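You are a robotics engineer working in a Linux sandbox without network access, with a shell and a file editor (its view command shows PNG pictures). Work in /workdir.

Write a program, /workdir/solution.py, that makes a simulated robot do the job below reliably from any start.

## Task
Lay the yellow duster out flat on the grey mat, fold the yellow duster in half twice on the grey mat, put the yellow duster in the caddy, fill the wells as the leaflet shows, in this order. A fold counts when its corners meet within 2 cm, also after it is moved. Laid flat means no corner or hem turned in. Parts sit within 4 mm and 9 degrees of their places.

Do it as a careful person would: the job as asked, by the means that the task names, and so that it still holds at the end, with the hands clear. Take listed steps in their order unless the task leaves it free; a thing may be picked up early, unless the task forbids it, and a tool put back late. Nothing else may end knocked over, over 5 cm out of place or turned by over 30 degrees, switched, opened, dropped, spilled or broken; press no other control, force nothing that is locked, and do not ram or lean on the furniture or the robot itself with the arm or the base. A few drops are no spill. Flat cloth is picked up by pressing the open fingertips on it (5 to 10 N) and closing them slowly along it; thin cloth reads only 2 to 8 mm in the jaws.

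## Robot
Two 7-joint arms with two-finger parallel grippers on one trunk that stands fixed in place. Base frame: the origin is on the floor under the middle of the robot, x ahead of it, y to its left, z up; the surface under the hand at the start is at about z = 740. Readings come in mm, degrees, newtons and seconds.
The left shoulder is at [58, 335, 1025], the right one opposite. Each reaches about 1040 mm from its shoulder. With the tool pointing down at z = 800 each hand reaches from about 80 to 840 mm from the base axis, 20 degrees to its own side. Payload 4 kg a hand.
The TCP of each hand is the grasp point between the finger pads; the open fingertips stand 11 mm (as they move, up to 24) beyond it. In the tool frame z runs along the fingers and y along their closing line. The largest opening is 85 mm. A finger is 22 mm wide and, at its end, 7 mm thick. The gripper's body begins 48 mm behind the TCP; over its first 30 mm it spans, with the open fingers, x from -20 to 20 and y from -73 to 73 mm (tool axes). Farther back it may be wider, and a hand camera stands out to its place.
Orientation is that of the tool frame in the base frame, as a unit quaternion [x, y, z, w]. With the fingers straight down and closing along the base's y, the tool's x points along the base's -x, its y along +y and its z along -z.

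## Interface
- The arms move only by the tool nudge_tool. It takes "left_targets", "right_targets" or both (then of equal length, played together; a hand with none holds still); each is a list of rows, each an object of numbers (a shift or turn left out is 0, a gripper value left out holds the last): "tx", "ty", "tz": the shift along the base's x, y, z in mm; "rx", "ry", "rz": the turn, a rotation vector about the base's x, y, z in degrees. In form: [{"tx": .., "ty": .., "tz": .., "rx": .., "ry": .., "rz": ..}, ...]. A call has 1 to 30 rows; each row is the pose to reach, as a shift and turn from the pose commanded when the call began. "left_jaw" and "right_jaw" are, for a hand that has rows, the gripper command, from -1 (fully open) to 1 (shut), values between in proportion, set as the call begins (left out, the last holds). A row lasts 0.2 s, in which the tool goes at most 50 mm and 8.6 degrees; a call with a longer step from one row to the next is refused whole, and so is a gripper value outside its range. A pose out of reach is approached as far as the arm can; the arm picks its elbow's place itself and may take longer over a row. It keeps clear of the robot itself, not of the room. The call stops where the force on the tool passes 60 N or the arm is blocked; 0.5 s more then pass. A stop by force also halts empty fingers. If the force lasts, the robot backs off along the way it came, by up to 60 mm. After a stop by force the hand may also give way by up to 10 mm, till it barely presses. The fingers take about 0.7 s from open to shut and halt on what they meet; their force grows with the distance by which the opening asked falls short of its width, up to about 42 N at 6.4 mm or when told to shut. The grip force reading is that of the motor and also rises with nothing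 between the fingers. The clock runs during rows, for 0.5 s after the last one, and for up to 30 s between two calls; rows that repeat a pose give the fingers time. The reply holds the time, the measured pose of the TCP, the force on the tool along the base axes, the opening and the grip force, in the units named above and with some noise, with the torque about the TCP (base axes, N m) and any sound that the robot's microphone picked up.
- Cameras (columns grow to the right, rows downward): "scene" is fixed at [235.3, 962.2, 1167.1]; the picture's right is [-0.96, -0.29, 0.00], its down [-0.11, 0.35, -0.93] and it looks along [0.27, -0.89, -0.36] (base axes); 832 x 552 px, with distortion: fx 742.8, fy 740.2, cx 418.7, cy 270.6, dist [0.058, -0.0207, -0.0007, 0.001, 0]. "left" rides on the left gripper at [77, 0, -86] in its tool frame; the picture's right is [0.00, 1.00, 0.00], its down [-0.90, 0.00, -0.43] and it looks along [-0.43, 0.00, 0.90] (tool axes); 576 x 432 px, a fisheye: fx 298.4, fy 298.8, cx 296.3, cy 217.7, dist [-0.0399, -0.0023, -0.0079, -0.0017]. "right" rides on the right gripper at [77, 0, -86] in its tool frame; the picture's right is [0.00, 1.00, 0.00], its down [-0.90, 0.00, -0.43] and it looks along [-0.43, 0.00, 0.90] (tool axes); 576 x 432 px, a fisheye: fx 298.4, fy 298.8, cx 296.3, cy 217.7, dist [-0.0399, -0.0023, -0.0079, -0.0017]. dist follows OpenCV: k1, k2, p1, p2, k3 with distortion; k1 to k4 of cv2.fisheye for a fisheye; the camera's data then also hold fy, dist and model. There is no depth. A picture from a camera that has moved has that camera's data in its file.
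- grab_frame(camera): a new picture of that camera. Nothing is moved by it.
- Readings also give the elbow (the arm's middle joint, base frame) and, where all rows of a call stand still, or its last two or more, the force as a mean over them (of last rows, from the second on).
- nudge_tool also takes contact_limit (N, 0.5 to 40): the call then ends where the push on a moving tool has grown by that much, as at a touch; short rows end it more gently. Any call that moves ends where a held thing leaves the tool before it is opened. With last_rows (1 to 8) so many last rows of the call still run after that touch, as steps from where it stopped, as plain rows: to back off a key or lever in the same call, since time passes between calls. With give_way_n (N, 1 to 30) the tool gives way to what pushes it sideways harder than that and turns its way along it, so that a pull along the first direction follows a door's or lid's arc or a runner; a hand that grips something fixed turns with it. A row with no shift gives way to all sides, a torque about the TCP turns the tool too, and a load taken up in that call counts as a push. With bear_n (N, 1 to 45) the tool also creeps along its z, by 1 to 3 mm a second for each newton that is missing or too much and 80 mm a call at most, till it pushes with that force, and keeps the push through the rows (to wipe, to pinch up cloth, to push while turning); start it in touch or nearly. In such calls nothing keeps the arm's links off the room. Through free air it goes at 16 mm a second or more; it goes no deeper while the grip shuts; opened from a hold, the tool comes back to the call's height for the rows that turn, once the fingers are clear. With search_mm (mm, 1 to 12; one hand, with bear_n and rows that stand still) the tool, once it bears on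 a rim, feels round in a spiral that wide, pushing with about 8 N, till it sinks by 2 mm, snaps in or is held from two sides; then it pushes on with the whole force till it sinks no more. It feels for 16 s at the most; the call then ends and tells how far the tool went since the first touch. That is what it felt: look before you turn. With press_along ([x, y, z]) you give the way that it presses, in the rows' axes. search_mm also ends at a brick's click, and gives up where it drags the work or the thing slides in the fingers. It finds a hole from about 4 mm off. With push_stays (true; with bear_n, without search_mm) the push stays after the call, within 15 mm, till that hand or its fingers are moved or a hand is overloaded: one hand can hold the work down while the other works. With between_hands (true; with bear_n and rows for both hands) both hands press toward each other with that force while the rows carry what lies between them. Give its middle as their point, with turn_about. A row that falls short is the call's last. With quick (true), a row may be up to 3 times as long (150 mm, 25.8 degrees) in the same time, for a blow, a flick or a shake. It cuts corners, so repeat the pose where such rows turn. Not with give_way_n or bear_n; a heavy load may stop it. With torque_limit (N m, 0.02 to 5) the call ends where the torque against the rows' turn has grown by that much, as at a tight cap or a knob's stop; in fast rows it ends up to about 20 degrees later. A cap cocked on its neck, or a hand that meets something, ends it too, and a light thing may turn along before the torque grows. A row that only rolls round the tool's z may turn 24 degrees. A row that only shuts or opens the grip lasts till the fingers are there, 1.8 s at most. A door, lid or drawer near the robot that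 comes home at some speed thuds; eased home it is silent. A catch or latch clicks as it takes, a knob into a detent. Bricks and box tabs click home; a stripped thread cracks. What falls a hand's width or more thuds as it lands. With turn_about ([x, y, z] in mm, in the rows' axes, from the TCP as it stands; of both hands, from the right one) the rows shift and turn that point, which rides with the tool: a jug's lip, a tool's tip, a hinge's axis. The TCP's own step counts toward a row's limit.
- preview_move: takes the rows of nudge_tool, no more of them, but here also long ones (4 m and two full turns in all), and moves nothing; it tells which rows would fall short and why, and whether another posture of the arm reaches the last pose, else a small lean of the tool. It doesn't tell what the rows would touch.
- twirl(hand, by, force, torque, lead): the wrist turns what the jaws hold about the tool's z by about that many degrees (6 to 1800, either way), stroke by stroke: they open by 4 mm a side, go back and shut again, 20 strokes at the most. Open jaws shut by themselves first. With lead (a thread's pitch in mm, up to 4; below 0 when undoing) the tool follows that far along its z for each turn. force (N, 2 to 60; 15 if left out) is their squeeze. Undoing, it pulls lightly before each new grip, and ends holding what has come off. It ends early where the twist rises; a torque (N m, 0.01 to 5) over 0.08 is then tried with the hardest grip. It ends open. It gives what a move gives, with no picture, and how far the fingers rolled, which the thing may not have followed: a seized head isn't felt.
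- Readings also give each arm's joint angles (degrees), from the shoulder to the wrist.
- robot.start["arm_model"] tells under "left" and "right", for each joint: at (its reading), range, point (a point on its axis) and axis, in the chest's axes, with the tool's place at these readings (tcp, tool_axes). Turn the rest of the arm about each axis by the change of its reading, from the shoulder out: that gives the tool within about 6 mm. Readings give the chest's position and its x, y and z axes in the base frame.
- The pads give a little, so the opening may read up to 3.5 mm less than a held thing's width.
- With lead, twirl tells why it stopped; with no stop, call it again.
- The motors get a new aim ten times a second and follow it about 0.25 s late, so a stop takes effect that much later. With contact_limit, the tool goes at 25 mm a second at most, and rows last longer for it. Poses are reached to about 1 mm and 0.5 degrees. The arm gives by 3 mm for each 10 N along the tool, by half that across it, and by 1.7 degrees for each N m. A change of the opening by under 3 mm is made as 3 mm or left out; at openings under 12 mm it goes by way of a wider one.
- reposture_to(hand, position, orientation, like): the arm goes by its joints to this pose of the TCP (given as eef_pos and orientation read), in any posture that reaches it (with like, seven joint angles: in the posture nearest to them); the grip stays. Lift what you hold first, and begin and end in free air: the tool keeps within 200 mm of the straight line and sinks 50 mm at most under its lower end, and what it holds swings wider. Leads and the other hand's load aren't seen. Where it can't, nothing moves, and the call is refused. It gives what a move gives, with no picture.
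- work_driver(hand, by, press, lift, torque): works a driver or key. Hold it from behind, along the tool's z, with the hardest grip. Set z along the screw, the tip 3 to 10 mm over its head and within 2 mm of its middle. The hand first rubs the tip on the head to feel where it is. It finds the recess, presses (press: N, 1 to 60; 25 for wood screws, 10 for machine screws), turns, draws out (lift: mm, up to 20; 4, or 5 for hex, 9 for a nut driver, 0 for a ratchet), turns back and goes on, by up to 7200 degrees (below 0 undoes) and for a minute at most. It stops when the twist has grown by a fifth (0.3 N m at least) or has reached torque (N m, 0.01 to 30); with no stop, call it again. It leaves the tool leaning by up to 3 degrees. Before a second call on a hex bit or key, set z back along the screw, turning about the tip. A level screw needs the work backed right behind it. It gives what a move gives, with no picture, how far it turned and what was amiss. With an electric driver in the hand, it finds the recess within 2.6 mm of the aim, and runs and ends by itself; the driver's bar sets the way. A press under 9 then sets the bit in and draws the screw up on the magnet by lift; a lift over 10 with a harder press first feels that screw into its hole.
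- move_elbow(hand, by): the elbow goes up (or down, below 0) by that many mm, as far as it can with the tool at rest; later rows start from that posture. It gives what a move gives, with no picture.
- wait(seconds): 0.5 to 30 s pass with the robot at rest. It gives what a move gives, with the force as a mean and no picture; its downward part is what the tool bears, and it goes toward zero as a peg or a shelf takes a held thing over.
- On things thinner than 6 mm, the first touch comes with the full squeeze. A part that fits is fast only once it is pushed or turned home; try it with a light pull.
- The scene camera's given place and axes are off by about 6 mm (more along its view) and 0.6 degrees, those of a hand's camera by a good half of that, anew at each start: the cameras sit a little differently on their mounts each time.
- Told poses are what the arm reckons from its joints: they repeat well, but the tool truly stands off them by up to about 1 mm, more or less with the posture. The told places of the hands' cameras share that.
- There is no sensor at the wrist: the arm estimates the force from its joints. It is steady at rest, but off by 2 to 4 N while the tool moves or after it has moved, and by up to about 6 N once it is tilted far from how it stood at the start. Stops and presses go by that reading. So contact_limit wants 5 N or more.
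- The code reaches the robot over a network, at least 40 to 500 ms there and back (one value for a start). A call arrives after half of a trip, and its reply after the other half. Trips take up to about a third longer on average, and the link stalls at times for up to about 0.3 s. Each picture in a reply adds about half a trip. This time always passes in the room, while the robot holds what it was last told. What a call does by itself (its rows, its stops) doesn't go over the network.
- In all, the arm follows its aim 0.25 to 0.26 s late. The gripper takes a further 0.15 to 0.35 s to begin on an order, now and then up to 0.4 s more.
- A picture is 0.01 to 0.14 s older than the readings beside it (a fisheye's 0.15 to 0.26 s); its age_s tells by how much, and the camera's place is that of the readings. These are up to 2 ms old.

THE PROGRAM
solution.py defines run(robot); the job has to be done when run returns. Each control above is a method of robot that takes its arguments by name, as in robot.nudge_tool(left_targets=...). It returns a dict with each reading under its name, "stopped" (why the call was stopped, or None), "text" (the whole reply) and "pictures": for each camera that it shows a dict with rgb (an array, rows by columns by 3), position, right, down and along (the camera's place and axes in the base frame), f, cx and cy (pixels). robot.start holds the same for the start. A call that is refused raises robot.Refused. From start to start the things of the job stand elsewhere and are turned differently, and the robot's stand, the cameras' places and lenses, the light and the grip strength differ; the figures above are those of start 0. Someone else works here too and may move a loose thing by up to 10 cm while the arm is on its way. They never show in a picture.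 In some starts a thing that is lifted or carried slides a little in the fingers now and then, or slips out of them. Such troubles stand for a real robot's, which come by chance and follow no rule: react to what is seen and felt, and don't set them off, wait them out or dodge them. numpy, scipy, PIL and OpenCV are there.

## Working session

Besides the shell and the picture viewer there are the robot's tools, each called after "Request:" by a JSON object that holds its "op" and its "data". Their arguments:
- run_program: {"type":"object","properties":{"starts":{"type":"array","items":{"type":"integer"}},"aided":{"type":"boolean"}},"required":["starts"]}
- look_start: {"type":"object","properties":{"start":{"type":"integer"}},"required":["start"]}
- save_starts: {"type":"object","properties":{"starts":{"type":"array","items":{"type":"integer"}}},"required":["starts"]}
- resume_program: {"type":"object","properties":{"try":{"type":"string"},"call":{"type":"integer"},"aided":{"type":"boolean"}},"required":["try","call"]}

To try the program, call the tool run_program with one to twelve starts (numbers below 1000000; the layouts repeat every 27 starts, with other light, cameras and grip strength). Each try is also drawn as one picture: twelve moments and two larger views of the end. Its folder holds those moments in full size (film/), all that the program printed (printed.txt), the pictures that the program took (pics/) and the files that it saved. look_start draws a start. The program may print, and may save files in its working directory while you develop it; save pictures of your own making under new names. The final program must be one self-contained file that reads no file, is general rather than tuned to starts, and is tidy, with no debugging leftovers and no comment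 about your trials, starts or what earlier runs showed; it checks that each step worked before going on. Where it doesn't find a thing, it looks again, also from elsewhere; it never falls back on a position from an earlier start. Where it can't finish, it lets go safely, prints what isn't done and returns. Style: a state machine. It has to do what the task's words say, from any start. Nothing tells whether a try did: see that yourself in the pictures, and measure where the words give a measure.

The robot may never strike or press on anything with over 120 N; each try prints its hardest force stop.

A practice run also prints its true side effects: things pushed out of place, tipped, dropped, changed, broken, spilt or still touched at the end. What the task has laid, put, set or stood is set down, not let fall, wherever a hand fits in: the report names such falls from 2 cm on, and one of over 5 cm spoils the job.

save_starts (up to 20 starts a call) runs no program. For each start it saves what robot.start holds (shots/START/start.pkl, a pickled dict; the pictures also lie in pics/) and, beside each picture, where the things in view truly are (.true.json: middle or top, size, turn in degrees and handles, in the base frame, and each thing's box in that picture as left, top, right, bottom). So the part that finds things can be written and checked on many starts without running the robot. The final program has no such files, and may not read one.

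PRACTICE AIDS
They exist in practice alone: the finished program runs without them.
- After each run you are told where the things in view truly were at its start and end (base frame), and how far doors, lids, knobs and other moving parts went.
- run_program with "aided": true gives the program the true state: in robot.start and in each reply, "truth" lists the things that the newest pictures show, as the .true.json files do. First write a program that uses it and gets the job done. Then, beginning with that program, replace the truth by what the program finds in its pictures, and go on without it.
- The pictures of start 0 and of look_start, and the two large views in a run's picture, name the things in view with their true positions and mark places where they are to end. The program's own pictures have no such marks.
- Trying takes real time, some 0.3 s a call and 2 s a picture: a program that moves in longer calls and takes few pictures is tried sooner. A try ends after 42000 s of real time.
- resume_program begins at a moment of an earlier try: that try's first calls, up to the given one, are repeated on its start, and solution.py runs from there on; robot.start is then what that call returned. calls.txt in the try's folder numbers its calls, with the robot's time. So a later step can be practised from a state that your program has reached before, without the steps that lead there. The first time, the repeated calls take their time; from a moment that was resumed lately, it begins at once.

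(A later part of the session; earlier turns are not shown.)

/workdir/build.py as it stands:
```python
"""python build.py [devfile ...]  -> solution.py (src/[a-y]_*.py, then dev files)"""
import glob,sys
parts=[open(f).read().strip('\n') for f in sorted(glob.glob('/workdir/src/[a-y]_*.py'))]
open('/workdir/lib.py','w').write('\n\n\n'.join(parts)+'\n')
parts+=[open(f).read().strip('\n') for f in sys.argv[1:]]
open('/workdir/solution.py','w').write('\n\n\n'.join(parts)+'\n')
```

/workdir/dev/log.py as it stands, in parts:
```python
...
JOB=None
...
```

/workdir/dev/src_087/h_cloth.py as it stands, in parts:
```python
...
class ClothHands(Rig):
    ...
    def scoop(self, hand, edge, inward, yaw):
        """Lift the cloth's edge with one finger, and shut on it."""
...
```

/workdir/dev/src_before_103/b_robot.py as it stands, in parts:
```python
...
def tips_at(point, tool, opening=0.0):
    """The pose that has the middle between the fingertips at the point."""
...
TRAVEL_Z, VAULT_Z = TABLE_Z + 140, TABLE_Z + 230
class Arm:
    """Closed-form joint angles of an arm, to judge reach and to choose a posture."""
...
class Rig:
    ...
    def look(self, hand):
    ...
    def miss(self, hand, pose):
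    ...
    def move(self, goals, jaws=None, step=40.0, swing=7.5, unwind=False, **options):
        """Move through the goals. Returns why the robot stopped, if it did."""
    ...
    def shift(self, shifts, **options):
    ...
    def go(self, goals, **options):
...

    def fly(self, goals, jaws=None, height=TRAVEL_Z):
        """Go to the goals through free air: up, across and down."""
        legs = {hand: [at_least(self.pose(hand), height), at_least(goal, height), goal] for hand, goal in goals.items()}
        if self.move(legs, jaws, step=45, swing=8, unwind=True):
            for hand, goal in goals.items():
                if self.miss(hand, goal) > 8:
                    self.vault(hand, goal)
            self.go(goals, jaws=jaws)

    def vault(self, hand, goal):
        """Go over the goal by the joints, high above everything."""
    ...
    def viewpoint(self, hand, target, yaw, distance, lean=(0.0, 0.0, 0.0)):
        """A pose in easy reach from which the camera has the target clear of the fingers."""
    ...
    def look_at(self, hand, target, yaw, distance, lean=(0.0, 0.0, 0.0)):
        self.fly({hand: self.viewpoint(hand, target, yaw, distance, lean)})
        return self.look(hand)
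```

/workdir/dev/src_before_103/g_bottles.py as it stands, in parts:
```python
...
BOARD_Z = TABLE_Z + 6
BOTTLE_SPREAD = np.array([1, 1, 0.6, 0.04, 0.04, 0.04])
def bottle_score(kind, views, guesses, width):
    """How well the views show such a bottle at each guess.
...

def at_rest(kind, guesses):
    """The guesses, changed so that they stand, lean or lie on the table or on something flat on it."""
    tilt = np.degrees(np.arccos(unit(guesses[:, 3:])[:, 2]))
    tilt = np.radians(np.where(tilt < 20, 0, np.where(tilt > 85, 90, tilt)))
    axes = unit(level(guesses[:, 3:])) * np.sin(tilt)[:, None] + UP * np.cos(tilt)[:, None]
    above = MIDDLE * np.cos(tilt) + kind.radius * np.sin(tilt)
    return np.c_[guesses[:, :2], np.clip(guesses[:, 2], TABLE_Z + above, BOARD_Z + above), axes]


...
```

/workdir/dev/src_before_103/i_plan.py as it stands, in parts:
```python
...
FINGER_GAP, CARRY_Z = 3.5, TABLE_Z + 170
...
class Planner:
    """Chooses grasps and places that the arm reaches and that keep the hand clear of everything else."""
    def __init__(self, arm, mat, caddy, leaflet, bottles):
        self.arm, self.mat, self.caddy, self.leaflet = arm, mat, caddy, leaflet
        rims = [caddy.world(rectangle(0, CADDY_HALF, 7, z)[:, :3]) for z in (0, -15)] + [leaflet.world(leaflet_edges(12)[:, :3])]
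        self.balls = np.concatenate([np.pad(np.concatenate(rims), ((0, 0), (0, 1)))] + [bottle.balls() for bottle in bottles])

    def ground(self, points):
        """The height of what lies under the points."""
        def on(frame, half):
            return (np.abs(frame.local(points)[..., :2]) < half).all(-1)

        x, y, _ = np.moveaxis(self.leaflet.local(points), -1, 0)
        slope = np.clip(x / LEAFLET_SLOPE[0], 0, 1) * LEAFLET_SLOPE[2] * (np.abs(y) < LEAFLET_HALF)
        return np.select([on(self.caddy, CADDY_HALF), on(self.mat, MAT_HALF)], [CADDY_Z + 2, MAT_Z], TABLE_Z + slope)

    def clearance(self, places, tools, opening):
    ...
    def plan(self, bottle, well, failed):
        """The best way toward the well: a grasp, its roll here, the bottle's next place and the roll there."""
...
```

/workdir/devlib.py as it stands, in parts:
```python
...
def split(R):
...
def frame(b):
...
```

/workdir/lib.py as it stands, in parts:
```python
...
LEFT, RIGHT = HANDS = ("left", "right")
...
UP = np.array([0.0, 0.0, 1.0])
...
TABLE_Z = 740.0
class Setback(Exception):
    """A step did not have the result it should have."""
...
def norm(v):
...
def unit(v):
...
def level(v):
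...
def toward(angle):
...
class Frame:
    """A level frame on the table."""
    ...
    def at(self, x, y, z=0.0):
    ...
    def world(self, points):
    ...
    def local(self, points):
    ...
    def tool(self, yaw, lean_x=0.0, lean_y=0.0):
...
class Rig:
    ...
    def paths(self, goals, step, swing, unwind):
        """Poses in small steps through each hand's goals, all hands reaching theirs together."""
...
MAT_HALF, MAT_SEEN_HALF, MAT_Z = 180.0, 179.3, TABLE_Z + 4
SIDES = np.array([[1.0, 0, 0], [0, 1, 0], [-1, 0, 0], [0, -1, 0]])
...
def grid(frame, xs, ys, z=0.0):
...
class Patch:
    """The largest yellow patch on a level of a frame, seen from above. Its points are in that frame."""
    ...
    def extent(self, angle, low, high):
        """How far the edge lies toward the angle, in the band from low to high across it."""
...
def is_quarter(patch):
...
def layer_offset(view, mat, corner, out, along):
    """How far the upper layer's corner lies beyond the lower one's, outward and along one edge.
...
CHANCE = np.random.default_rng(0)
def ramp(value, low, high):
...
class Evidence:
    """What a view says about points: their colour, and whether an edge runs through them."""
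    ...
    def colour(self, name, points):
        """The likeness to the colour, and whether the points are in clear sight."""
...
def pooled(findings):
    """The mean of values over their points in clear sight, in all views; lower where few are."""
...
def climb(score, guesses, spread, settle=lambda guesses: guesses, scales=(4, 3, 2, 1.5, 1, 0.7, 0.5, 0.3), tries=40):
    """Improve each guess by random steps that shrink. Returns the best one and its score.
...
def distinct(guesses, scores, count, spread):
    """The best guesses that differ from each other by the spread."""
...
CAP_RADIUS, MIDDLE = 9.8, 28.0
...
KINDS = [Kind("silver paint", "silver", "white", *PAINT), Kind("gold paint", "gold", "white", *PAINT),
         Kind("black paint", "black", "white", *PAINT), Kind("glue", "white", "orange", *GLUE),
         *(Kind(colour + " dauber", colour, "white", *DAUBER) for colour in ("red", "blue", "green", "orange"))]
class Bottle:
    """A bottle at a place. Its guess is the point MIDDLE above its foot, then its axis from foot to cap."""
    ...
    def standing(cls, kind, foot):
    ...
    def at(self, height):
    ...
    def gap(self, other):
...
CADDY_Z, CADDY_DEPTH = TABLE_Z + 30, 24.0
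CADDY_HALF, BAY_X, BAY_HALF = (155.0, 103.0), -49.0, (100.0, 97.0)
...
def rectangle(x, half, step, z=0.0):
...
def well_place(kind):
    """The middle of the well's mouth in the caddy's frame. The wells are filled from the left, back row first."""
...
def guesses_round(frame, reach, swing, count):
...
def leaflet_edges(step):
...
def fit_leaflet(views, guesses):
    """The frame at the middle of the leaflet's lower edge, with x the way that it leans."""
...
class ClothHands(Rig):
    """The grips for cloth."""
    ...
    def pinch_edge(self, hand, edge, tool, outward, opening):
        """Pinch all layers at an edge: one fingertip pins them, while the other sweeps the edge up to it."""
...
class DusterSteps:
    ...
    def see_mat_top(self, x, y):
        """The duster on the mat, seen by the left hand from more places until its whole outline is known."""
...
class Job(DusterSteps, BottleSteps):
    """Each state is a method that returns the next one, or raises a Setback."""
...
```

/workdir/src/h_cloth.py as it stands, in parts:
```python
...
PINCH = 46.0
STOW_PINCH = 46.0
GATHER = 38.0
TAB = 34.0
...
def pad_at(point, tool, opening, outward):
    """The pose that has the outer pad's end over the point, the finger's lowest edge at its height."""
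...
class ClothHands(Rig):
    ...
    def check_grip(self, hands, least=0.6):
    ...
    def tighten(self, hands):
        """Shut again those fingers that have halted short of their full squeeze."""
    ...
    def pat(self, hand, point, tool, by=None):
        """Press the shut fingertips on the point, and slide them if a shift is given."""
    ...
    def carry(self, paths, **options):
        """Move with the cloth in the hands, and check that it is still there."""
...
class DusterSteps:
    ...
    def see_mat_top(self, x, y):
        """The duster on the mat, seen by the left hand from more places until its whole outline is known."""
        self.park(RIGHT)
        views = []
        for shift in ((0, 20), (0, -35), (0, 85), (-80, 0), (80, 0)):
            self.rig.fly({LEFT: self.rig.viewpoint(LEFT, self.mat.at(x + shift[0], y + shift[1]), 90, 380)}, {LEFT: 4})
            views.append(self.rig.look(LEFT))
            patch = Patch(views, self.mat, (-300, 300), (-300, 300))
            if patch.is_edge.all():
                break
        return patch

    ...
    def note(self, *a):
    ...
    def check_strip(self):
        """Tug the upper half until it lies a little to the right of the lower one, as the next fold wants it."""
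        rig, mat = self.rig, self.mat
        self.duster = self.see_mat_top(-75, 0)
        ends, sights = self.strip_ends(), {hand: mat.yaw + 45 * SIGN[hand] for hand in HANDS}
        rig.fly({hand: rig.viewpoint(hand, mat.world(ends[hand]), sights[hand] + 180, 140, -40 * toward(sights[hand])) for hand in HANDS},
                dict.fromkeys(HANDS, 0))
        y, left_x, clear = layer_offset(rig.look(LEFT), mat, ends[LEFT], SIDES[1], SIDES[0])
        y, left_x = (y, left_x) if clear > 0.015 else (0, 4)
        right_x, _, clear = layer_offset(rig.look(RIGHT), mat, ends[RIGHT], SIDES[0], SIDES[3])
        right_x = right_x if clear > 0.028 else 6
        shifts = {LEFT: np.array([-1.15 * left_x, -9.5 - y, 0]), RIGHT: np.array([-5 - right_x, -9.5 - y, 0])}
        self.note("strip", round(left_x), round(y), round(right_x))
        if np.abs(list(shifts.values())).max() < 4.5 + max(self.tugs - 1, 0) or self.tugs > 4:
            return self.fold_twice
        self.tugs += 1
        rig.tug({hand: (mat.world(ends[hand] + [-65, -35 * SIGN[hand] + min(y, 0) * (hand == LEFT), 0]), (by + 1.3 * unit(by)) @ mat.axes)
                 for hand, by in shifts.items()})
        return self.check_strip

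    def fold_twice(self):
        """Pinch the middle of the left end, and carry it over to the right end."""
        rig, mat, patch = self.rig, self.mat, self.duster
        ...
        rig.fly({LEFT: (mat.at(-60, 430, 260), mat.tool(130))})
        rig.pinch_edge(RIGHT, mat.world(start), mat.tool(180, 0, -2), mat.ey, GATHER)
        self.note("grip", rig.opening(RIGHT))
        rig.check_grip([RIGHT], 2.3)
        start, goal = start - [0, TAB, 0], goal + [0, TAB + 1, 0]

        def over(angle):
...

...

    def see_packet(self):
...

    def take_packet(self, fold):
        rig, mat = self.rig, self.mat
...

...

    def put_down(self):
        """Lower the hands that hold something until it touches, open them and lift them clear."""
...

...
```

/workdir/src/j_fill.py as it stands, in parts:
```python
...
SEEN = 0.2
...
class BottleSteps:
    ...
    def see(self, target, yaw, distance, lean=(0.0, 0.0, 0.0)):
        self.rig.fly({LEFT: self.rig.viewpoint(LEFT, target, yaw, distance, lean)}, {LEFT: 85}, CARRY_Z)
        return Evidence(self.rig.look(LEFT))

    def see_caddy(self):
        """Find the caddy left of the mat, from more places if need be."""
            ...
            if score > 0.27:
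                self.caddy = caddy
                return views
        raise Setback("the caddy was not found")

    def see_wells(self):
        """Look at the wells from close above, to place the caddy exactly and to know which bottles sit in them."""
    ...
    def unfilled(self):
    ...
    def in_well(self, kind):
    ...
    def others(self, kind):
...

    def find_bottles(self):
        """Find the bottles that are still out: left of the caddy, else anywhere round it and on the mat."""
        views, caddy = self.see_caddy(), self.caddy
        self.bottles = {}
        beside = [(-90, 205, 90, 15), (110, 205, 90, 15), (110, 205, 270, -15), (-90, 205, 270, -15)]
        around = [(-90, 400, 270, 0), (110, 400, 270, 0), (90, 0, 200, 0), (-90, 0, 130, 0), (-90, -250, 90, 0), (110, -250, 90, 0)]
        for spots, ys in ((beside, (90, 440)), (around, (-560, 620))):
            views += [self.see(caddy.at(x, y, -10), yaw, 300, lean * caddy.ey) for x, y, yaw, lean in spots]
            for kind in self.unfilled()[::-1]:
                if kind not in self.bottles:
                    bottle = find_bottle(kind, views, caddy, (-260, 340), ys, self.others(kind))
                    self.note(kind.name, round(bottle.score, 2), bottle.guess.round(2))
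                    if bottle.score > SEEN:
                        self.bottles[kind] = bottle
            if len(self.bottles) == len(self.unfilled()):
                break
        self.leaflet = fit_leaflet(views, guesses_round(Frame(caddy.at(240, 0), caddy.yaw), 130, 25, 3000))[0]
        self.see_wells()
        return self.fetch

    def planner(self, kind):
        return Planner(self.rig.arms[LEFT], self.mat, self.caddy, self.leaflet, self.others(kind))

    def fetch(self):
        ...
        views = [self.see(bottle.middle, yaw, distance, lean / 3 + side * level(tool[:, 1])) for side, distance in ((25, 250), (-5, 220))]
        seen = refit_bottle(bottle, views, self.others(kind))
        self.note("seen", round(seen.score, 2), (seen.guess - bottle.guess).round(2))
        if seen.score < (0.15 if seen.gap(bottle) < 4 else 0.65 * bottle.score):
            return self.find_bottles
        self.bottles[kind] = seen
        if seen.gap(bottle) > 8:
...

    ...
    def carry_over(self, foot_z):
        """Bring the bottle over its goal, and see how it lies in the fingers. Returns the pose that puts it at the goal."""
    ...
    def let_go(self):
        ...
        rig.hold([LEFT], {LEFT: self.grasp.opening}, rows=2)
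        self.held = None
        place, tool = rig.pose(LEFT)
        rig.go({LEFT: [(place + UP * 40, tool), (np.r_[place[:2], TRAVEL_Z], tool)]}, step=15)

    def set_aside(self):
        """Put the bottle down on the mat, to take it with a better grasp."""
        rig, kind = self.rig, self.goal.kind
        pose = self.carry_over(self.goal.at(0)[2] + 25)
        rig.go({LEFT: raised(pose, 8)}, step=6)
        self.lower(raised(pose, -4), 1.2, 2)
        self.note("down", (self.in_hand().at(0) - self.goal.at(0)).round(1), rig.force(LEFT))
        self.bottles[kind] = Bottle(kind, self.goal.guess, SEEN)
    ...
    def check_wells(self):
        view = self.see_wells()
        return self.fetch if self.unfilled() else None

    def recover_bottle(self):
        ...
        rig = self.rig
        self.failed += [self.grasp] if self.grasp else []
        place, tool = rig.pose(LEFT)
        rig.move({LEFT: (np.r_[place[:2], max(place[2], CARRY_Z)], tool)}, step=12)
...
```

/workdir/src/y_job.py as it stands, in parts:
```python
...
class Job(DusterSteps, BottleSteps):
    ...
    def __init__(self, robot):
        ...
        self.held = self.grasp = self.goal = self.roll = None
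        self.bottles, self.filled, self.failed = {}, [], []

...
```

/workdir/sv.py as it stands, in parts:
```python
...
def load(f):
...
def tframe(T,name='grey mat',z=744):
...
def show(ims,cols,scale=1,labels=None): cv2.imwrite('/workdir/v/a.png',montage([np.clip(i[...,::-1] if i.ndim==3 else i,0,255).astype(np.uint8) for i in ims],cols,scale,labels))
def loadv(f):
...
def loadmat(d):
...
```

```bash
cd /workdir && cp -r src dev/src_103 && python - <<'E'
def sub(p,pairs):
    s=open(p).read()
    for a,b in pairs:
        assert s.count(a)==1,(p,a,s.count(a))
        s=s.replace(a,b)
    open(p,'w').write(s)
s=open('src/h_cloth.py').read()
old_stow=s[s.index('    def take_packet'):s.index('    def put_down')]
sub('src/h_cloth.py',[('STOW_PINCH = 46.0\n',''),('mat.tool(180, 0, -2), mat.ey, GATHER)','mat.tool(180, 0, -3), mat.ey, GATHER)'),
('''        y, left_x = (y, left_x) if clear > 0.015 else (0, 4)
''','''        y, left_x = (y, left_x) if clear > 0.015 and -45 < y < -1 and abs(left_x) < 45 else (0, 4)
'''),
('right_x if clear > 0.028 else 6','right_x if clear > 0.028 and right_x > -25 else 6'),
(old_stow,'''    def scoop(self, fold):
        """Slide one finger of the left hand under the fold, and shut the other one on it."""
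        rig, mat = self.rig, self.mat

        def reach(way, z, opening):
            return {LEFT: pad_at(fold - mat.ey * way + UP * z, mat.tool(180, 0, -45), opening, mat.ey)}

        rig.fly(reach(-15, 50, 50))
        rig.go(reach(-15, 1, 50), step=12)
        rig.go(reach(4, 1, 50), step=4)
        for opening in (42, 34, 26, 18, 10, 0):
            rig.move(reach(4, 1 + (50 - opening) / 12, opening), {LEFT: opening}, step=2)
        rig.tighten([LEFT])
        self.note("grip", rig.opening(LEFT))
        rig.check_grip([LEFT], 1.2)

    def bay(self):
        return Frame(self.caddy.at(BAY_X, 0, -CADDY_DEPTH), self.caddy.yaw)

    def stow(self):
        """Take the duster by its fold, and draw it into the caddy's bay."""
        rig, mat = self.rig, self.mat
        x, y, _ = self.see_packet().centre
        self.see_caddy()
        bay = self.bay()

        def path(*steps):
            return {LEFT: [tips_at(bay.at(0, y, z), bay.tool(180, 0, -lean)) for y, z, lean in steps]}

        rig.fly({LEFT: rig.viewpoint(LEFT, mat.at(x, y + 75), 180, 220)}, {LEFT: 50}, near=40)
        fold = mat.at(x, Patch([rig.look(LEFT)], mat, (-300, 300), (-300, 300), 12).extent(90, x - 15, x + 15))
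        self.scoop(fold)
        rig.carry({LEFT: tips_at(fold + UP * 45, mat.tool(180, 0, -45))}, step=10)
        rig.carry(path((-120, 48, 45), (-20, 48, 35)), step=12)
        rig.carry(path((46, 35, 20), (68, 14, 10)), step=10)
        rig.move(path((68, 20, 10)), {LEFT: 20}, step=4)
        rig.move(path((76, 45, 10), (84, 120, 0)), step=12)
        self.tugs = 0
        return self.check_stowed

    def check_stowed(self):
        """See that the duster lies folded in the bay, and draw its top layer back if that has slid."""
        rig, view, bay = self.rig, self.see_caddy()[-1].view, self.bay()
        patch = Patch([view], bay, (-150, 150), (-200, 150), 8)
        self.note("stowed", np.round(patch.size), patch.centre.round(), np.abs(patch.outline[:, :2]).max(0))
        corner = patch.corner(-45)
        if corner is None or not is_quarter(patch) or (np.abs(patch.outline[:, :2]) > np.add(BAY_HALF, 15)).any():
            raise Setback("the duster does not lie folded in the caddy")
        rig.fly({LEFT: rig.viewpoint(LEFT, bay.world(corner), bay.yaw + 135, 150, 35 * toward(bay.yaw + 135))}, {LEFT: 0}, near=40)
        y, x, clear = layer_offset(rig.look(LEFT), bay, corner - UP * 3, SIDES[3], SIDES[0])
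        self.note("top", round(x), round(y), round(clear, 3))
        if clear > 0.015 and y < -14 and self.tugs < 2:
            self.tugs += 1
            rig.pat(LEFT, bay.world(corner + [-28, 28 - y, 0]), bay.tool(135), (y + 4) * bay.ey)
            return self.check_stowed
        self.stowed = True
        return self.find_bottles

'''),
('''self.mat.at(x + shift[0], y + shift[1]), 90, 380)}, {LEFT: 4})''','''self.mat.at(x + shift[0], y + shift[1]), 90, 380)}, {LEFT: 4}, near=40)'''),
('''                dict.fromkeys(HANDS, 0))
        y, left_x''','''                dict.fromkeys(HANDS, 0), near=40)
        y, left_x'''),
])
sub('src/b_robot.py',[('''    def fly(self, goals, jaws=None, height=TRAVEL_Z):
        """Go to the goals through free air: up, across and down."""''','''    def fly(self, goals, jaws=None, height=TRAVEL_Z, near=8):
        """Go through free air, up, across and down, until the hands are that near to the goals."""'''),
('''        if self.move(legs, jaws, step=45, swing=8, unwind=True):
            for hand, goal in goals.items():
                if self.miss(hand, goal) > 8:
                    self.vault(hand, goal)
            self.go(goals, jaws=jaws)
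''','''        stopped = self.move(legs, jaws, step=45, swing=8, unwind=True)
        astray = [hand for hand, goal in goals.items() if self.miss(hand, goal) > near]
        if stopped and astray and "left the tool" not in stopped:
            for hand in astray:
                self.vault(hand, goals[hand])
            stopped = self.move(goals, jaws)
        if stopped and any(self.miss(hand, goal) > near for hand, goal in goals.items()):
            raise Setback(f"a move was stopped: {stopped}")
'''),
('self.fly({hand: self.viewpoint(hand, target, yaw, distance, lean)})','self.fly({hand: self.viewpoint(hand, target, yaw, distance, lean)}, near=40)')])
s=open('src/g_bottles.py').read()
sub('src/g_bottles.py',[(s[s.index('def at_rest'):],'''def shows_cap(bottle, view):
    """Whether the cap's colour is where a standing bottle would have its cap."""
    ring = bottle.at(bottle.kind.rim) + [5 * toward(angle) for angle in range(0, 360, 30)]
    return pooled([view.colour(bottle.kind.cap, ring)]) > 0.4


def is_over(frame, half, points, x=0.0):
    return (np.abs(frame.local(points)[..., :2] - [x, 0]) < half).all(-1)


def at_rest(kind, guesses, caddy):
    """The guesses, changed so that they stand, lean or lie on the table, the board or the caddy."""
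    on_caddy = is_over(caddy, CADDY_HALF, guesses[:, :3])
    tilt = np.degrees(np.arccos(unit(guesses[:, 3:])[:, 2]))
    tilt = np.radians(np.where(tilt < 20, 0, np.where((tilt > 85) & ~on_caddy, 90, np.minimum(tilt, 130))))
    axes = unit(level(guesses[:, 3:])) * np.sin(tilt)[:, None] + UP * np.cos(tilt)[:, None]
    above = MIDDLE * np.abs(np.cos(tilt)) + kind.radius * np.sin(tilt)
    return np.c_[guesses[:, :2], np.clip(guesses[:, 2], TABLE_Z + above, np.where(on_caddy, CADDY_Z, BOARD_Z) + above), axes]


def fit_bottle(kind, views, seeds, caddy, others):
    """The best bottle of the kind with its middle near one of the seeds, and not inside the others."""
    balls = np.concatenate([other.balls() for other in others] + [np.zeros((1, 4))])

    def score(guesses, width):
        free = (norm(guesses[:, None, :3] - balls[:, :3]) > balls[:, 3] + kind.radius - 6).all(1)
        leaning = (guesses[:, 5] < 0.99) & (np.abs(guesses[:, 5]) > 0.01)
        return bottle_score(kind, views, guesses, width) * free * (1 - 0.06 * leaning)

    def settle(guesses):
        return at_rest(kind, guesses, caddy)

    rise = np.where(is_over(caddy, CADDY_HALF, seeds), CHANCE.uniform(-0.6, 1, len(seeds)),
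                    ramp(seeds[:, 2], TABLE_Z + kind.radius + 4, TABLE_Z + MIDDLE + 4) ** 2)[:, None]
    guesses = settle(np.c_[seeds, unit(level(CHANCE.normal(size=seeds.shape))) * np.sqrt(1 - rise ** 2) + UP * rise])
    guesses = distinct(guesses, score(guesses, 2.5), 20, 10 * BOTTLE_SPREAD)
    return Bottle(kind, *climb(score, guesses, BOTTLE_SPREAD, settle, (5, 4, 4, 3, 2, 2, 1, 1, 0.5, 0.3)))


def refit_bottle(bottle, views, caddy, others):
    """Search again round a bottle."""
    return fit_bottle(bottle.kind, views, bottle.middle + CHANCE.normal(size=(1500, 3)) * [8, 8, 4], caddy, others)


def find_bottle(kind, views, caddy, ys, heights, others):
    """Search a band of the table along the caddy for the bottle, most of all where its colour is."""
    places = np.stack([grid(caddy, np.arange(-260, 340, 5.0), np.arange(*ys, 5.0), TABLE_Z + z - CADDY_Z) for z in heights], 2)
    likeness = pooled([view.colour(kind.colour, places[..., None, :]) for view in views])
    weights = np.maximum(cv2.blur(likeness, (3, 3)) - 0.7 * cv2.blur(likeness, (13, 13)), 0).ravel() ** 3 + 1e-9
    seeds = CHANCE.choice(places.reshape(-1, 3), 3000, p=weights / weights.sum())
    first = fit_bottle(kind, views, seeds + CHANCE.normal(size=seeds.shape) * 2, caddy, others)
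    return max(first, refit_bottle(first, views, caddy, others), key=lambda bottle: bottle.score)
''')])
sub('src/i_plan.py',[('''        rims = [caddy.world(rectangle(0, CADDY_HALF, 7, z)[:, :3]) for z in (0, -15)] + [leaflet.world(leaflet_edges(12)[:, :3])]
''','''        rims = [caddy.world(rectangle(x, half, 7, z)[:, :3]) for x, half in ((0, CADDY_HALF), (BAY_X, BAY_HALF)) for z in (0, -15)]
        rims.append(leaflet.world(leaflet_edges(12)[:, :3]))
'''),
('''        def on(frame, half):
            return (np.abs(frame.local(points)[..., :2]) < half).all(-1)

''',''),
('''        return np.select([on(self.caddy, CADDY_HALF), on(self.mat, MAT_HALF)], [CADDY_Z + 2, MAT_Z], TABLE_Z + slope)
''','''        over = is_over(self.caddy, BAY_HALF, points, BAY_X), is_over(self.caddy, CADDY_HALF, points), is_over(self.mat, MAT_HALF, points)
        return np.select(over, [CADDY_Z - CADDY_DEPTH + 5, CADDY_Z + 2, MAT_Z], TABLE_Z + slope)
''')])
s=open('src/j_fill.py').read()
sub('src/j_fill.py',[('{LEFT: 85}, CARRY_Z)','{LEFT: 85}, CARRY_Z, near=40)'),
('''                self.caddy = caddy
                return view
''','''                self.caddy = caddy
                self.filled = [kind for kind in self.brought if shows_cap(self.in_well(kind), view)]
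                return
'''),
(s[s.index('    def find_bottles'):s.index('    def planner')],'''    def find_bottles(self):
        """Find the bottles that are still out: left of the caddy, else anywhere round it, on it and on the mat."""
        views = self.see_caddy()
        self.see_wells()
        caddy, phantoms = self.caddy, self.phantoms
        self.bottles, self.phantoms = {}, []
        beside = [(-90, 205, 90, 15), (110, 205, 90, 15), (110, 205, 270, -15), (-90, 205, 270, -15)]
        around = [(-90, 400, 270, 0), (110, 400, 270, 0), (90, 0, 200, 0), (-90, 0, 130, 0), (-90, -250, 90, 0), (110, -250, 90, 0)]
        for spots, ys, heights in ((beside, (105, 440), (13, 21, 29, 35)), (around, (-560, 620), (13, 21, 32, 43))):
            lost = [kind for kind in self.unfilled()[::-1] if kind not in self.bottles]
            views += [self.see(caddy.at(x, y, -10), yaw, 300, lean * caddy.ey) for x, y, yaw, lean in spots if lost]
            for kind in lost:
                bottle = find_bottle(kind, views, caddy, ys, heights, self.others(kind) + [other for other in phantoms if other.kind == kind])
                self.note(kind.name, round(bottle.score, 2), bottle.guess.round(2))
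                if bottle.score > SEEN:
                    self.bottles[kind] = bottle
        self.leaflet = fit_leaflet(views, guesses_round(Frame(caddy.at(240, 0), caddy.yaw), 130, 25, 3000))[0]
        return self.check_wells

'''),
('refit_bottle(bottle, views, self.others(kind))','refit_bottle(bottle, views, self.caddy, self.others(kind))'),
('''        if seen.score < (0.15 if seen.gap(bottle) < 4 else 0.65 * bottle.score):
            return self.find_bottles
''','''        if seen.score < min(0.65 * bottle.score, 0.15 if seen.gap(bottle) < 4 else 1):
            self.phantoms = [bottle]
            raise Setback(f"the {kind.name} is not where it was seen")
'''),
('''        rig, kind = self.rig, self.goal.kind
        pose = self.carry_over(CADDY_Z + 12)
''','''        rig, kind = self.rig, self.goal.kind
        self.brought.add(kind)
        del self.bottles[kind]
        pose = self.carry_over(CADDY_Z + 12)
'''),
('''        view = self.see_wells()
        return''','''        self.see_wells()
        return'''),
('''        self.failed += [self.grasp] if self.grasp else []
''','''        self.failed += [self.grasp] if self.grasp else []
'''),
('''        self.held = None
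        return self.find_bottles''','''        self.held = self.grasp = None
        return self.find_bottles'''),
])
sub('src/y_job.py',[('        self.bottles, self.filled, self.failed = {}, [], []','        self.bottles, self.brought, self.filled, self.failed, self.phantoms = {}, set(), [], [], []'),('200, 14','200, 20')])
E
python build.py && python - <<'E'
from sv import *
import re,time
d='runs/103_start406'; L=open(d+'/log.txt').read()
segs=[s for s in L.split('\n## ') if s.startswith('find_bottles')][1:4]
import mock,lib
for seg in segs:
    ns=[int(n) for n in re.findall(r'(\d+) look',seg)]; vs=[loadv(f'{d}/view{n:03d}l.pkl') for n in ns[:-1]]; ev=[Evidence(v) for v in vs]
    cad=tframe(vs[0].truth,'caddy',770); t0=time.time()
    oth=[Bottle.standing(k,cad.world(well_place(k)-UP*24)) for k in KINDS[:4]]
    b=find_bottle(KINDS[4],ev,cad,(-560,620),(13,21,32,43),oth); print(len(ev),round(b.score,2),b.guess,b.at(30),np.degrees(np.arccos(b.axis[2])),time.time()-t0)
print(vs[-3].truth['red paint dauber'])
arm=Arm(pickle.load(open('shots/1/start.pkl','rb')),LEFT)
p=Planner(arm,loadmat(d),cad,tframe(vs[0].truth,'caddy leaflet',740) if 0 else Frame(cad.at(240,0,-30),cad.yaw),oth)
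g,r,goal,r2=p.plan(b,Bottle.standing(KINDS[4],cad.world(well_place(KINDS[4])-UP*24)),[]); print(g.height,g.angle,g.sees_foot,r,goal.guess,r2,p.cost)
show([vs[8].raw,vs[1].raw],2)
E
```

```text
Traceback (most recent call last):
  File "<stdin>", line 5, in <module>
ModuleNotFoundError: No module named 'mock'
```

View /workdir/v/a.png

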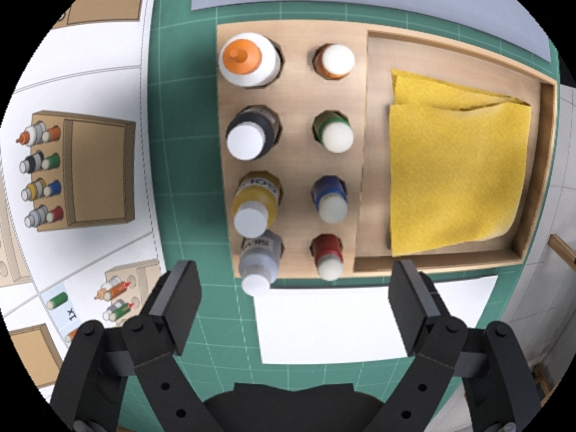

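```bash
cd /workdir && python - <<'E'
from sv import *
import re,time
d='runs/103_start406'; L=open(d+'/log.txt').read()
segs=[s for s in L.split('\n## ') if s.startswith('find_bottles')][1:4]
for seg in segs:
    ns=[int(n) for n in re.findall(r'(\d+) look',seg)]; vs=[loadv(f'{d}/view{n:03d}l.pkl') for n in ns[:-1]]; ev=[Evidence(v) for v in vs]
    cad=tframe(vs[0].truth,'caddy',770); t0=time.time()
    oth=[Bottle.standing(k,cad.world(well_place(k)-UP*24)) for k in KINDS[:4]]
    b=find_bottle(KINDS[4],ev,cad,(-560,620),(13,21,32,43),oth); print(len(ev),round(b.score,2),b.guess,b.at(30),np.degrees(np.arccos(b.axis[2])),time.time()-t0)
print(vs[-3].truth['red paint dauber'])
arm=Arm(pickle.load(open('shots/1/start.pkl','rb')),LEFT)
p=Planner(arm,loadmat(d),cad,Frame(cad.at(240,0,-30),cad.yaw),oth)
g,r,goal,r2=p.plan(b,Bottle.standing(KINDS[4],cad.world(well_place(KINDS[4])-UP*24)),[]); print(g.height,g.angle,g.sees_foot,r,goal.guess,r2,p.cost)
show([vs[8].raw,vs[1].raw],2)
E
```

```text
11 0.23 [361.96 395.49 768.78   0.06  -0.89  -0.46] [362.07 393.72 767.85] 117.45438683124479 1.8887884616851807
11 0.23 [362.01 395.85 767.45   0.05  -0.91  -0.42] [362.12 394.04 766.61] 114.79977224373172 1.8037970066070557
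11 0.23 [362.09 395.73 767.97   0.06  -0.9   -0.44] [362.21 393.93 767.09] 116.14671017183379 1.7976980209350586
{'name': 'red paint dauber', 'centre': [363.0, 393.0, 768.0], 'size': [22.0, 22.0, 60.0], 'yaw': 29.0, 'tilt': 119, 'foot_top_z': [740.0, 797.0]}
40 75 False 0 [506.   391.62 774.     0.     0.     1.  ] -90 13.163959194430262
```

View /workdir/v/a.png

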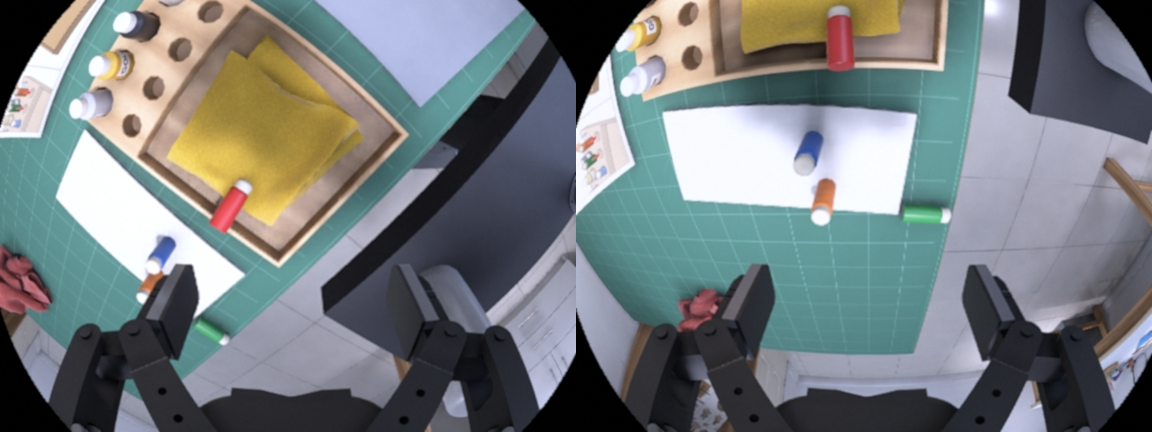

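```bash
cd /workdir && grep -h "#> seen" runs/103_*/log.txt runs/087_*/log.txt | awk '{print $3}' | sort -n | head -14 | tr '\n' ' '; echo; grep -hE "#> (silver paint|gold paint|black paint|glue|[a-z]+ dauber) 0\.[0-9]+ \[" runs/103_*/log.txt runs/087_*/log.txt | sed 's/\[.*//' | awk '{print $NF, $2}' | sort -n | uniq -c | head -24 | tr '\n' ';'
python - <<'E'
def sub(p,pairs):
    s=open(p).read()
    for a,b in pairs:
        assert s.count(a)==1,(p,a,s.count(a))
        s=s.replace(a,b)
    open(p,'w').write(s)
sub('src/j_fill.py',[('for spots, ys, heights in ((beside, (105, 440), (13, 21, 29, 35)), (around, (-560, 620), (13, 21, 32, 43))):','for spots, ys, heights, least in ((beside, (105, 440), (13, 21, 29, 35), SEEN), (around, (-560, 620), (13, 21, 32, 43), 0.6 * SEEN)):'),
('if bottle.score > SEEN:','if bottle.score > least:'),
('if seen.score < min(0.65 * bottle.score, 0.15 if seen.gap(bottle) < 4 else 1):','if seen.score < max(0.15, 0.65 * bottle.score * (seen.gap(bottle) > 4)):')])
E
cat > dev/x8.py <<'E'
def bad_scoop(self,fold):
    self.rig.pinch_edge(LEFT, fold, self.mat.tool(180, 0, -4), self.mat.ey, 38)
_carry=ClothHands.carry
def carry(self,paths,**o):
    _carry(self,paths,**o)
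    if JOB.folds==2: self.look(LEFT)
ClothHands.carry=carry
E
cat > dev/t2.py <<'E'
FROM='103'
def then(job):
    job.flat=True; job.folds=1
    job.duster=job.see_mat_top(-75,0)
    job.find_bottles=lambda: None
    Job.scoop=bad_scoop
    return job.fold_twice
E
python build.py dev/log.py dev/resume.py dev/x8.py dev/t2.py
```

```text
0.2 0.24 0.24 0.24 0.24 0.24 0.24 0.25 0.25 0.25 0.25 0.25 0.25 0.26 
      1 0.1 green;      1 0.1 orange;      1 0.1 red;      3 0.16 red;     17 0.17 red;      8 0.18 red;      1 0.22 orange;      1 0.24 red;      2 0.27 green;      2 0.28 green;      2 0.28 orange;      1 0.28 silver;      7 0.29 green;      9 0.29 orange;      1 0.29 silver;     12 0.3 green;      4 0.3 orange;      1 0.3 silver;      1 0.31 blue;      1 0.31 glue;      2 0.31 green;      2 0.31 orange;      2 0.31 silver;      1 0.32 black;
```

Request:
{"op": "resume_program", "data": {"try": "103_start401", "call": 113, "aided": true}}

```text
start 401: the program ran to its end; ended at 2145 s after 1010 calls; force stops 0; side effects: none; picture: runs/104_start401/film.png
truly, at the start (base frame, mm): yellow duster middle [632.0, -336.0, 740.0], its own corners [[802.0, -477.0, 741.0], [772.0, -176.0, 742.0], [470.0, -201.0, 741.0], [502.0, -495.0, 728.0]], 100% lying open; grey mat top [445.0, 0.0, 744.0], turned -89.0 degrees; caddy top [367.0, 320.0, 746.0], turned -94.0 degrees; caddy middle [416.0, 316.0, 755.0], turned -94.0 degrees; silver paint bottle middle [545.0, 493.0, 783.0], turned 55.0 degrees; gold paint bottle middle [580.0, 569.0, 783.0], turned 25.0 degrees; black paint bottle middle [492.0, 583.0, 783.0], turned 63.0 degrees; white glue bottle middle [335.0, 591.0, 792.0], turned -34.0 degrees; red paint dauber middle [499.0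, 516.0, 776.0], turned -180.0 degrees; blue paint dauber middle [430.0, 622.0, 751.0], turned 176.0 degrees; green paint dauber middle [397.0, 551.0, 776.0], turned 179.0 degrees; orange paint dauber middle [272.0, 530.0, 770.0], turned -174.0 degrees; grey mat middle [445.0, 0.0, 742.0], turned -89.0 degrees; bottle board middle [438.0, 525.0, 743.0], turned -95.0 degrees; caddy leaflet middle [766.0, 309.0, 873.0], turned -94.0 degrees
truly, at the end (base frame, mm): yellow duster middle [366.0, -22.0, 747.0], its own corners [[448.0, -170.0, 746.0], [415.0, 126.0, 748.0], [413.0, 133.0, 745.0], [451.0, -163.0, 746.0]], 52% lying open; grey mat top [444.0, -2.0, 744.0], turned -89.0 degrees; caddy top [367.0, 320.0, 746.0], turned -94.0 degrees; caddy middle [416.0, 316.0, 755.0], turned -94.0 degrees; silver paint bottle middle [545.0, 493.0, 783.0], turned 55.0 degrees; gold paint bottle middle [580.0, 569.0, 783.0], turned 25.0 degrees; black paint bottle middle [492.0, 583.0, 783.0], turned 63.0 degrees; white glue bottle middle [335.0, 591.0, 792.0], turned -34.0 degrees; red paint dauber middle [499.0, 516.0, 776.0], turned -180.0 degrees; blue paint dauber middle [430.0, 622.0, 751.0], turned 176.0 degrees; green paint dauber middle [397.0, 551.0, 776.0], turned 179.0 degrees; orange paint dauber middle [272.0, 530.0, 770.0], turned -174.0 degrees; bottle board middle [438.0, 525.0, 743.0], turned -95.0 degrees; grey mat middle [444.0, -2.0, 742.0], turned -89.0 degrees; caddy leaflet middle [766.0, 309.0, 873.0], turned -94.0 degrees
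fold_twice: the right hand does not hold the duster
fold_twice: the right hand does not hold the duster
fold_twice: the right hand does not hold the duster
fold_twice: the right hand does not hold the duster
fold_twice: the right hand does not hold the duster
fold_twice: the right hand does not hold the duster
fold_twice: the right hand does not hold the duster
fold_twice: the right hand does not hold the duster
fold_twice: the right hand does not hold the duster
fold_twice: the right hand does not hold the duster
fold_twice: the right hand does not hold the duster
fold_twice: the right hand does not hold the duster
fold_twice: the right hand does not hold the duster
fold_twice: the right hand does not hold the duster
fold_twice: the right hand does not hold the duster
fold_twice: the right hand does not hold the duster
fold_twice: the right hand does not hold the duster
fold_twice: the right hand does not hold the duster
fold_twice: the right hand does not hold the duster
fold_twice: the right hand does not hold the duster
fold_twice: the right hand does not hold the duster
Not done: fold it twice; put it in the caddy; put the silver paint in its well; put the gold paint in its well; put the black paint in its well; put the glue in its well; put the red dauber in its well; put the blue dauber in its well; put the green dauber in its well; put the orange dauber in its well
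```

```bash
cd /workdir; grep "#> grip" runs/104_start401/log.txt | awk '{printf "%s ",$3}'; echo; sed -n '/^## fold_twice/,/^## recover/p' runs/104_start401/log.txt | head -42 | sed 's/ q\[.*\]//' | cut -c1-150; grep "^## fold_twice\|^## recover" runs/104_start401/log.txt | head -14 | cut -c1-120; ls runs/104_start401/film
```

```text
1.9 2.2 1.9 2.2 2.2 2.2 2.2 2.2 2.2 2.2 2.2 2.2 2.2 2.2 2.2 2.2 1.9 2.2 1.9 2.2 1.9 
## fold_twice 7 [[-6, -163, 1], [0, 137, 5], [-2, 146, 1], [-3, -152, 2]] top 25 open 0.52
8 nudge t255 l p[379, 430, 1003] F[-1, -1, 1] w4.1 g0  
9 nudge t259 r p[355, 130, 807] F[-2, 2, 0] w38.1 g0  
10 nudge t260 r p[355, 129, 769] F[-3, 1, 2] w38.1 g0  
11 nudge t261 r p[356, 130, 768] F[-4, 0, 6] w38.1 g1  
12 nudge t263 r p[356, 131, 768] F[-2, 4, 5] w32.6 g2  
13 nudge t265 r p[356, 128, 769] F[-2, 4, 8] w22.9 g1  
14 nudge t266 r p[355, 125, 769] F[-1, 5, 7] w19.2 g2  
15 nudge t268 r p[356, 121, 769] F[0, 4, 6] w11.1 g1  
16 nudge t274 r p[356, 116, 770] F[-1, 7, 7] w2.2 g8  
17 nudge t275 r p[356, 114, 769] F[-1, 4, 2] w2.2 g8  
18 nudge t276 r p[355, 112, 771] F[0, 2, 0] w2.2 g8  
19 nudge t277 r p[356, 112, 774] F[0, 3, 0] w2.2 g7  
20 nudge t278 r p[356, 112, 774] F[0, 3, 0] w4.8 g0  
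21 nudge t280 r p[355, 112, 774] F[0, 2, 1] w1.9 g44  
#> grip 1.9
!! fold_twice the right hand does not hold the duster
## recover_duster 21 [[14, -149, 1], [-30, 142, 12], [-25, 144, 6], [-3, -152, 1]] top 21 open 0.49
## fold_twice 89 [[-12, -166, 1], [-20, 134, 4], [-22, 144, 1], [-3, -152, 2]] top 28 open 0.52
90 nudge t406 l p[378, 430, 1003] F[0, 0, 1] w0.0 g36  
91 nudge t409 r p[342, 120, 808] F[-2, -1, 0] w38.1 g0  
92 nudge t410 r p[343, 117, 770] F[-3, 1, 1] w38.1 g0  
93 nudge t411 r p[343, 118, 768] F[-2, 1, 6] w38.1 g0  
94 nudge t413 r p[343, 119, 769] F[-1, 6, 6] w30.7 g3  
95 nudge t414 r p[343, 116, 769] F[-1, 6, 6] w25.2 g3  
96 nudge t416 r p[343, 113, 769] F[-2, 6, 8] w17.8 g2  
97 nudge t418 r p[343, 110, 769] F[-1, 6, 10] w11.8 g1  
98 nudge t420 r p[343, 103, 769] F[0, 5, 6] w2.2 g44  
99 nudge t421 r p[343, 99, 769] F[-2, 2, 2] w2.2 g44  
100 nudge t422 r p[343, 99, 773] F[-1, 2, 0] w2.2 g44  
#> grip 2.2
!! fold_twice the right hand does not hold the duster
## recover_duster 100 [[-11, -166, 1], [-30, 128, 14], [-42, 136, 5], [-3, -153, 2]] top 32 open 0.48
## fold_twice 152 [[-7, -162, 2], [-25, 132, 5], [-28, 143, 1], [-2, -153, 2]] top 26 open 0.51
153 nudge t518 l p[378, 429, 1004] F[-2, -1, 0] w0.0 g35  
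154 nudge t522 r p[338, 118, 809] F[-3, 0, 1] w38.1 g0  
155 nudge t523 r p[338, 117, 768] F[-3, 0, 1] w38.1 g0  
156 nudge t525 r p[338, 118, 767] F[-5, -2, 7] w38.5 g1  
157 nudge t526 r p[338, 118, 768] F[0, 5, 6] w32.9 g2  
158 nudge t528 r p[337, 114, 768] F[-2, 7, 8] w25.9 g1  
159 nudge t530 r p[338, 110, 769] F[-1, 4, 5] w19.2 g0  
160 nudge t532 r p[338, 106, 769] F[-1, 2, 7] w12.9 g0  
## fold_twice 7 [[-6, -163, 1], [0, 137, 5], [-2, 146, 1], [-3, -152, 2]] top 25 open 0.52
## recover_duster 21 [[14, -149, 1], [-30, 142, 12], [-25, 144, 6], [-3, -152, 1]] top 21 open 0.49
## fold_twice 89 [[-12, -166, 1], [-20, 134, 4], [-22, 144, 1], [-3, -152, 2]] top 28 open 0.52
## recover_duster 100 [[-11, -166, 1], [-30, 128, 14], [-42, 136, 5], [-3, -153, 2]] top 32 open 0.48
## fold_twice 152 [[-7, -162, 2], [-25, 132, 5], [-28, 143, 1], [-2, -153, 2]] top 26 open 0.51
## recover_duster 165 [[-5, -163, 2], [-36, 131, 5], [-31, 142, 1], [-1, -154, 1]] top 31 open 0.49
## fold_twice 185 [[-5, -163, 2], [-26, 133, 5], [-28, 142, 1], [-1, -154, 1]] top 29 open 0.50
## recover_duster 198 [[-4, -164, 2], [-34, 131, 9], [-32, 140, 4], [-1, -154, 1]] top 31 open 0.49
## fold_twice 218 [[-4, -164, 2], [-26, 133, 5], [-29, 141, 1], [-1, -154, 1]] top 29 open 0.50
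## recover_duster 229 [[-3, -165, 2], [-36, 131, 5], [-32, 141, 1], [-1, -155, 1]] top 31 open 0.49
## fold_twice 249 [[-3, -165, 2], [-27, 132, 4], [-29, 141, 1], [-1, -155, 1]] top 29 open 0.50
## recover_duster 260 [[-2, -165, 2], [-37, 130, 6], [-33, 139, 1], [0, -155, 1]] top 31 open 0.49
## fold_twice 280 [[-2, -165, 2], [-27, 132, 5], [-30, 140, 1], [0, -155, 1]] top 29 open 0.50
## recover_duster 291 [[-2, -166, 2], [-35, 129, 13], [-31, 138, 10], [0, -156, 1]] top 33 open 0.48
00_0s.png
01_64s.png
02_121s.png
03_191s.png
04_312s.png
05_489s.png
06_758s.png
07_935s.png
08_1156s.png
09_1425s.png
10_1758s.png
11_2145s.png
```

View /workdir/runs/104_start401/film.png

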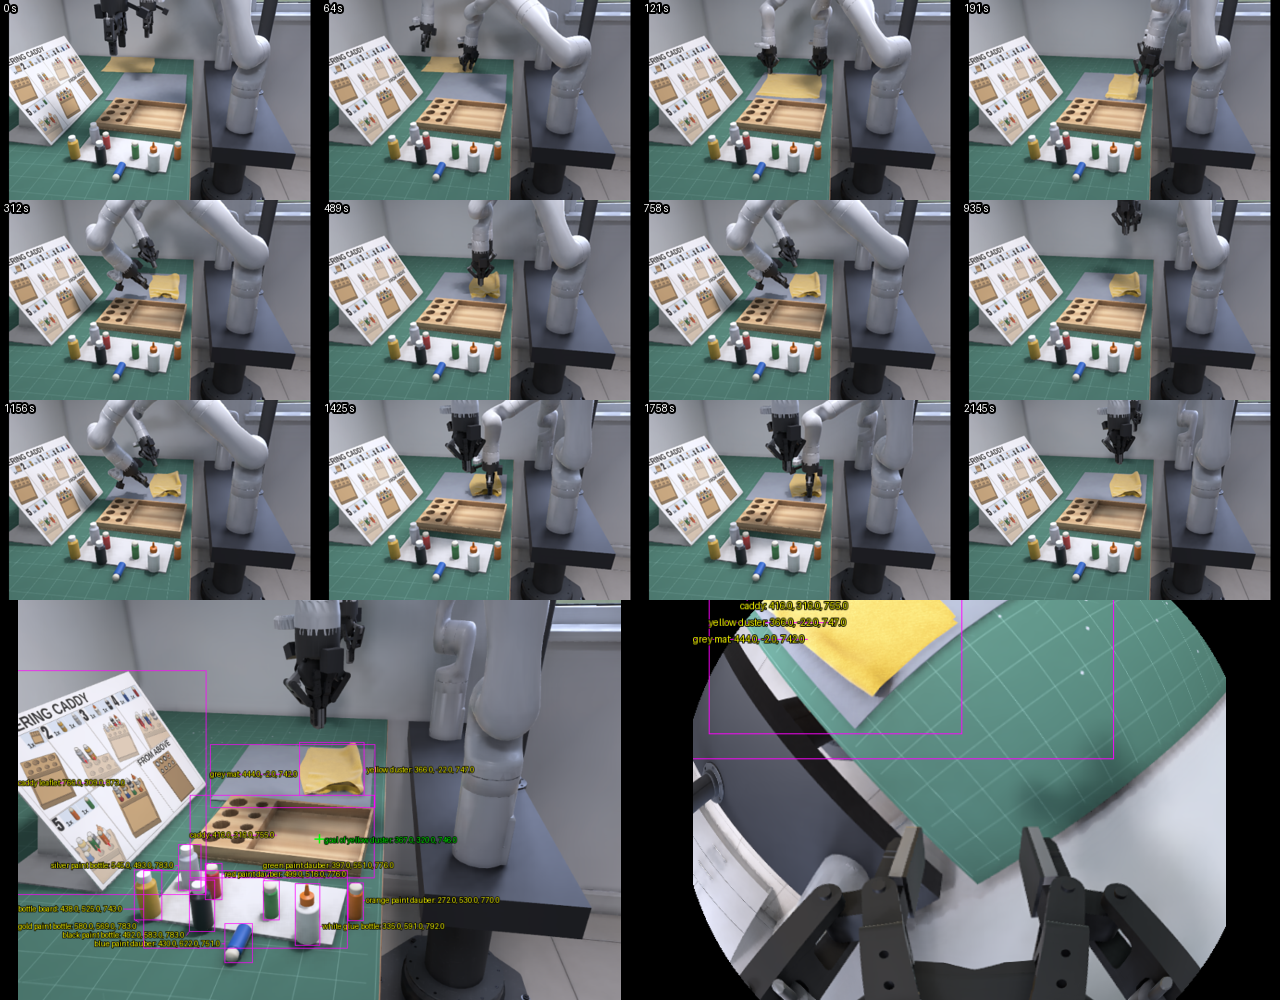

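```bash
cd /workdir && sed -i 's/rig.check_grip(\[RIGHT\], 2.3)/rig.check_grip([RIGHT], 1.2)/' src/h_cloth.py && cat > dev/t2.py <<'E'
FROM='103'
MOST_SETBACKS=0
LEAN=2
_pe=ClothHands.pinch_edge
def pinch_edge(self,hand,edge,tool,outward,opening):
    if hand==RIGHT:
        tool=JOB.mat.tool(180,0,-LEAN)
        self.fly({LEFT:self.viewpoint(LEFT,JOB.mat.at(-75,90),90,260,-35*JOB.mat.ey)},{LEFT:0},near=40)
    _pe(self,hand,edge,tool,outward,opening)
    if hand==RIGHT: self.look(LEFT)
ClothHands.pinch_edge=pinch_edge
def carry(self,paths,**o):
    if JOB.folds==1:
        for part in (paths[RIGHT][:2],paths[RIGHT][2:4],paths[RIGHT][4:6],paths[RIGHT][6:]):
            _carry(self,{RIGHT:part},**o); self.look(LEFT)
    else: _carry(self,paths,**o); self.look(LEFT)
ClothHands.carry=carry
def then(job):
    job.flat=True; job.folds=1
    job.duster=job.see_mat_top(-75,0)
    job.find_bottles=lambda: None
    Job.scoop=bad_scoop
    return job.fold_twice
E
python build.py dev/log.py dev/resume.py dev/x8.py dev/t2.py; grep -A0 "^## fold_twice\|^## recover_duster" runs/103_start408/log.txt | cut -c1-120
```

```text
## fold_twice 124 [[-3, -150, 3], [-20, 148, 4], [-14, 155, 1], [1, -143, 3]] top 22 open 0.53
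--
## recover_duster 135 [[2, -145, 4], [-38, 152, 5], [-21, 154, 7], [1, -143, 2]] top 28 open 0.49
--
## fold_twice 185 [[-13, -157, 1], [-20, 143, 5], [-16, 155, 1], [0, -143, 5]] top 28 open 0.52
```

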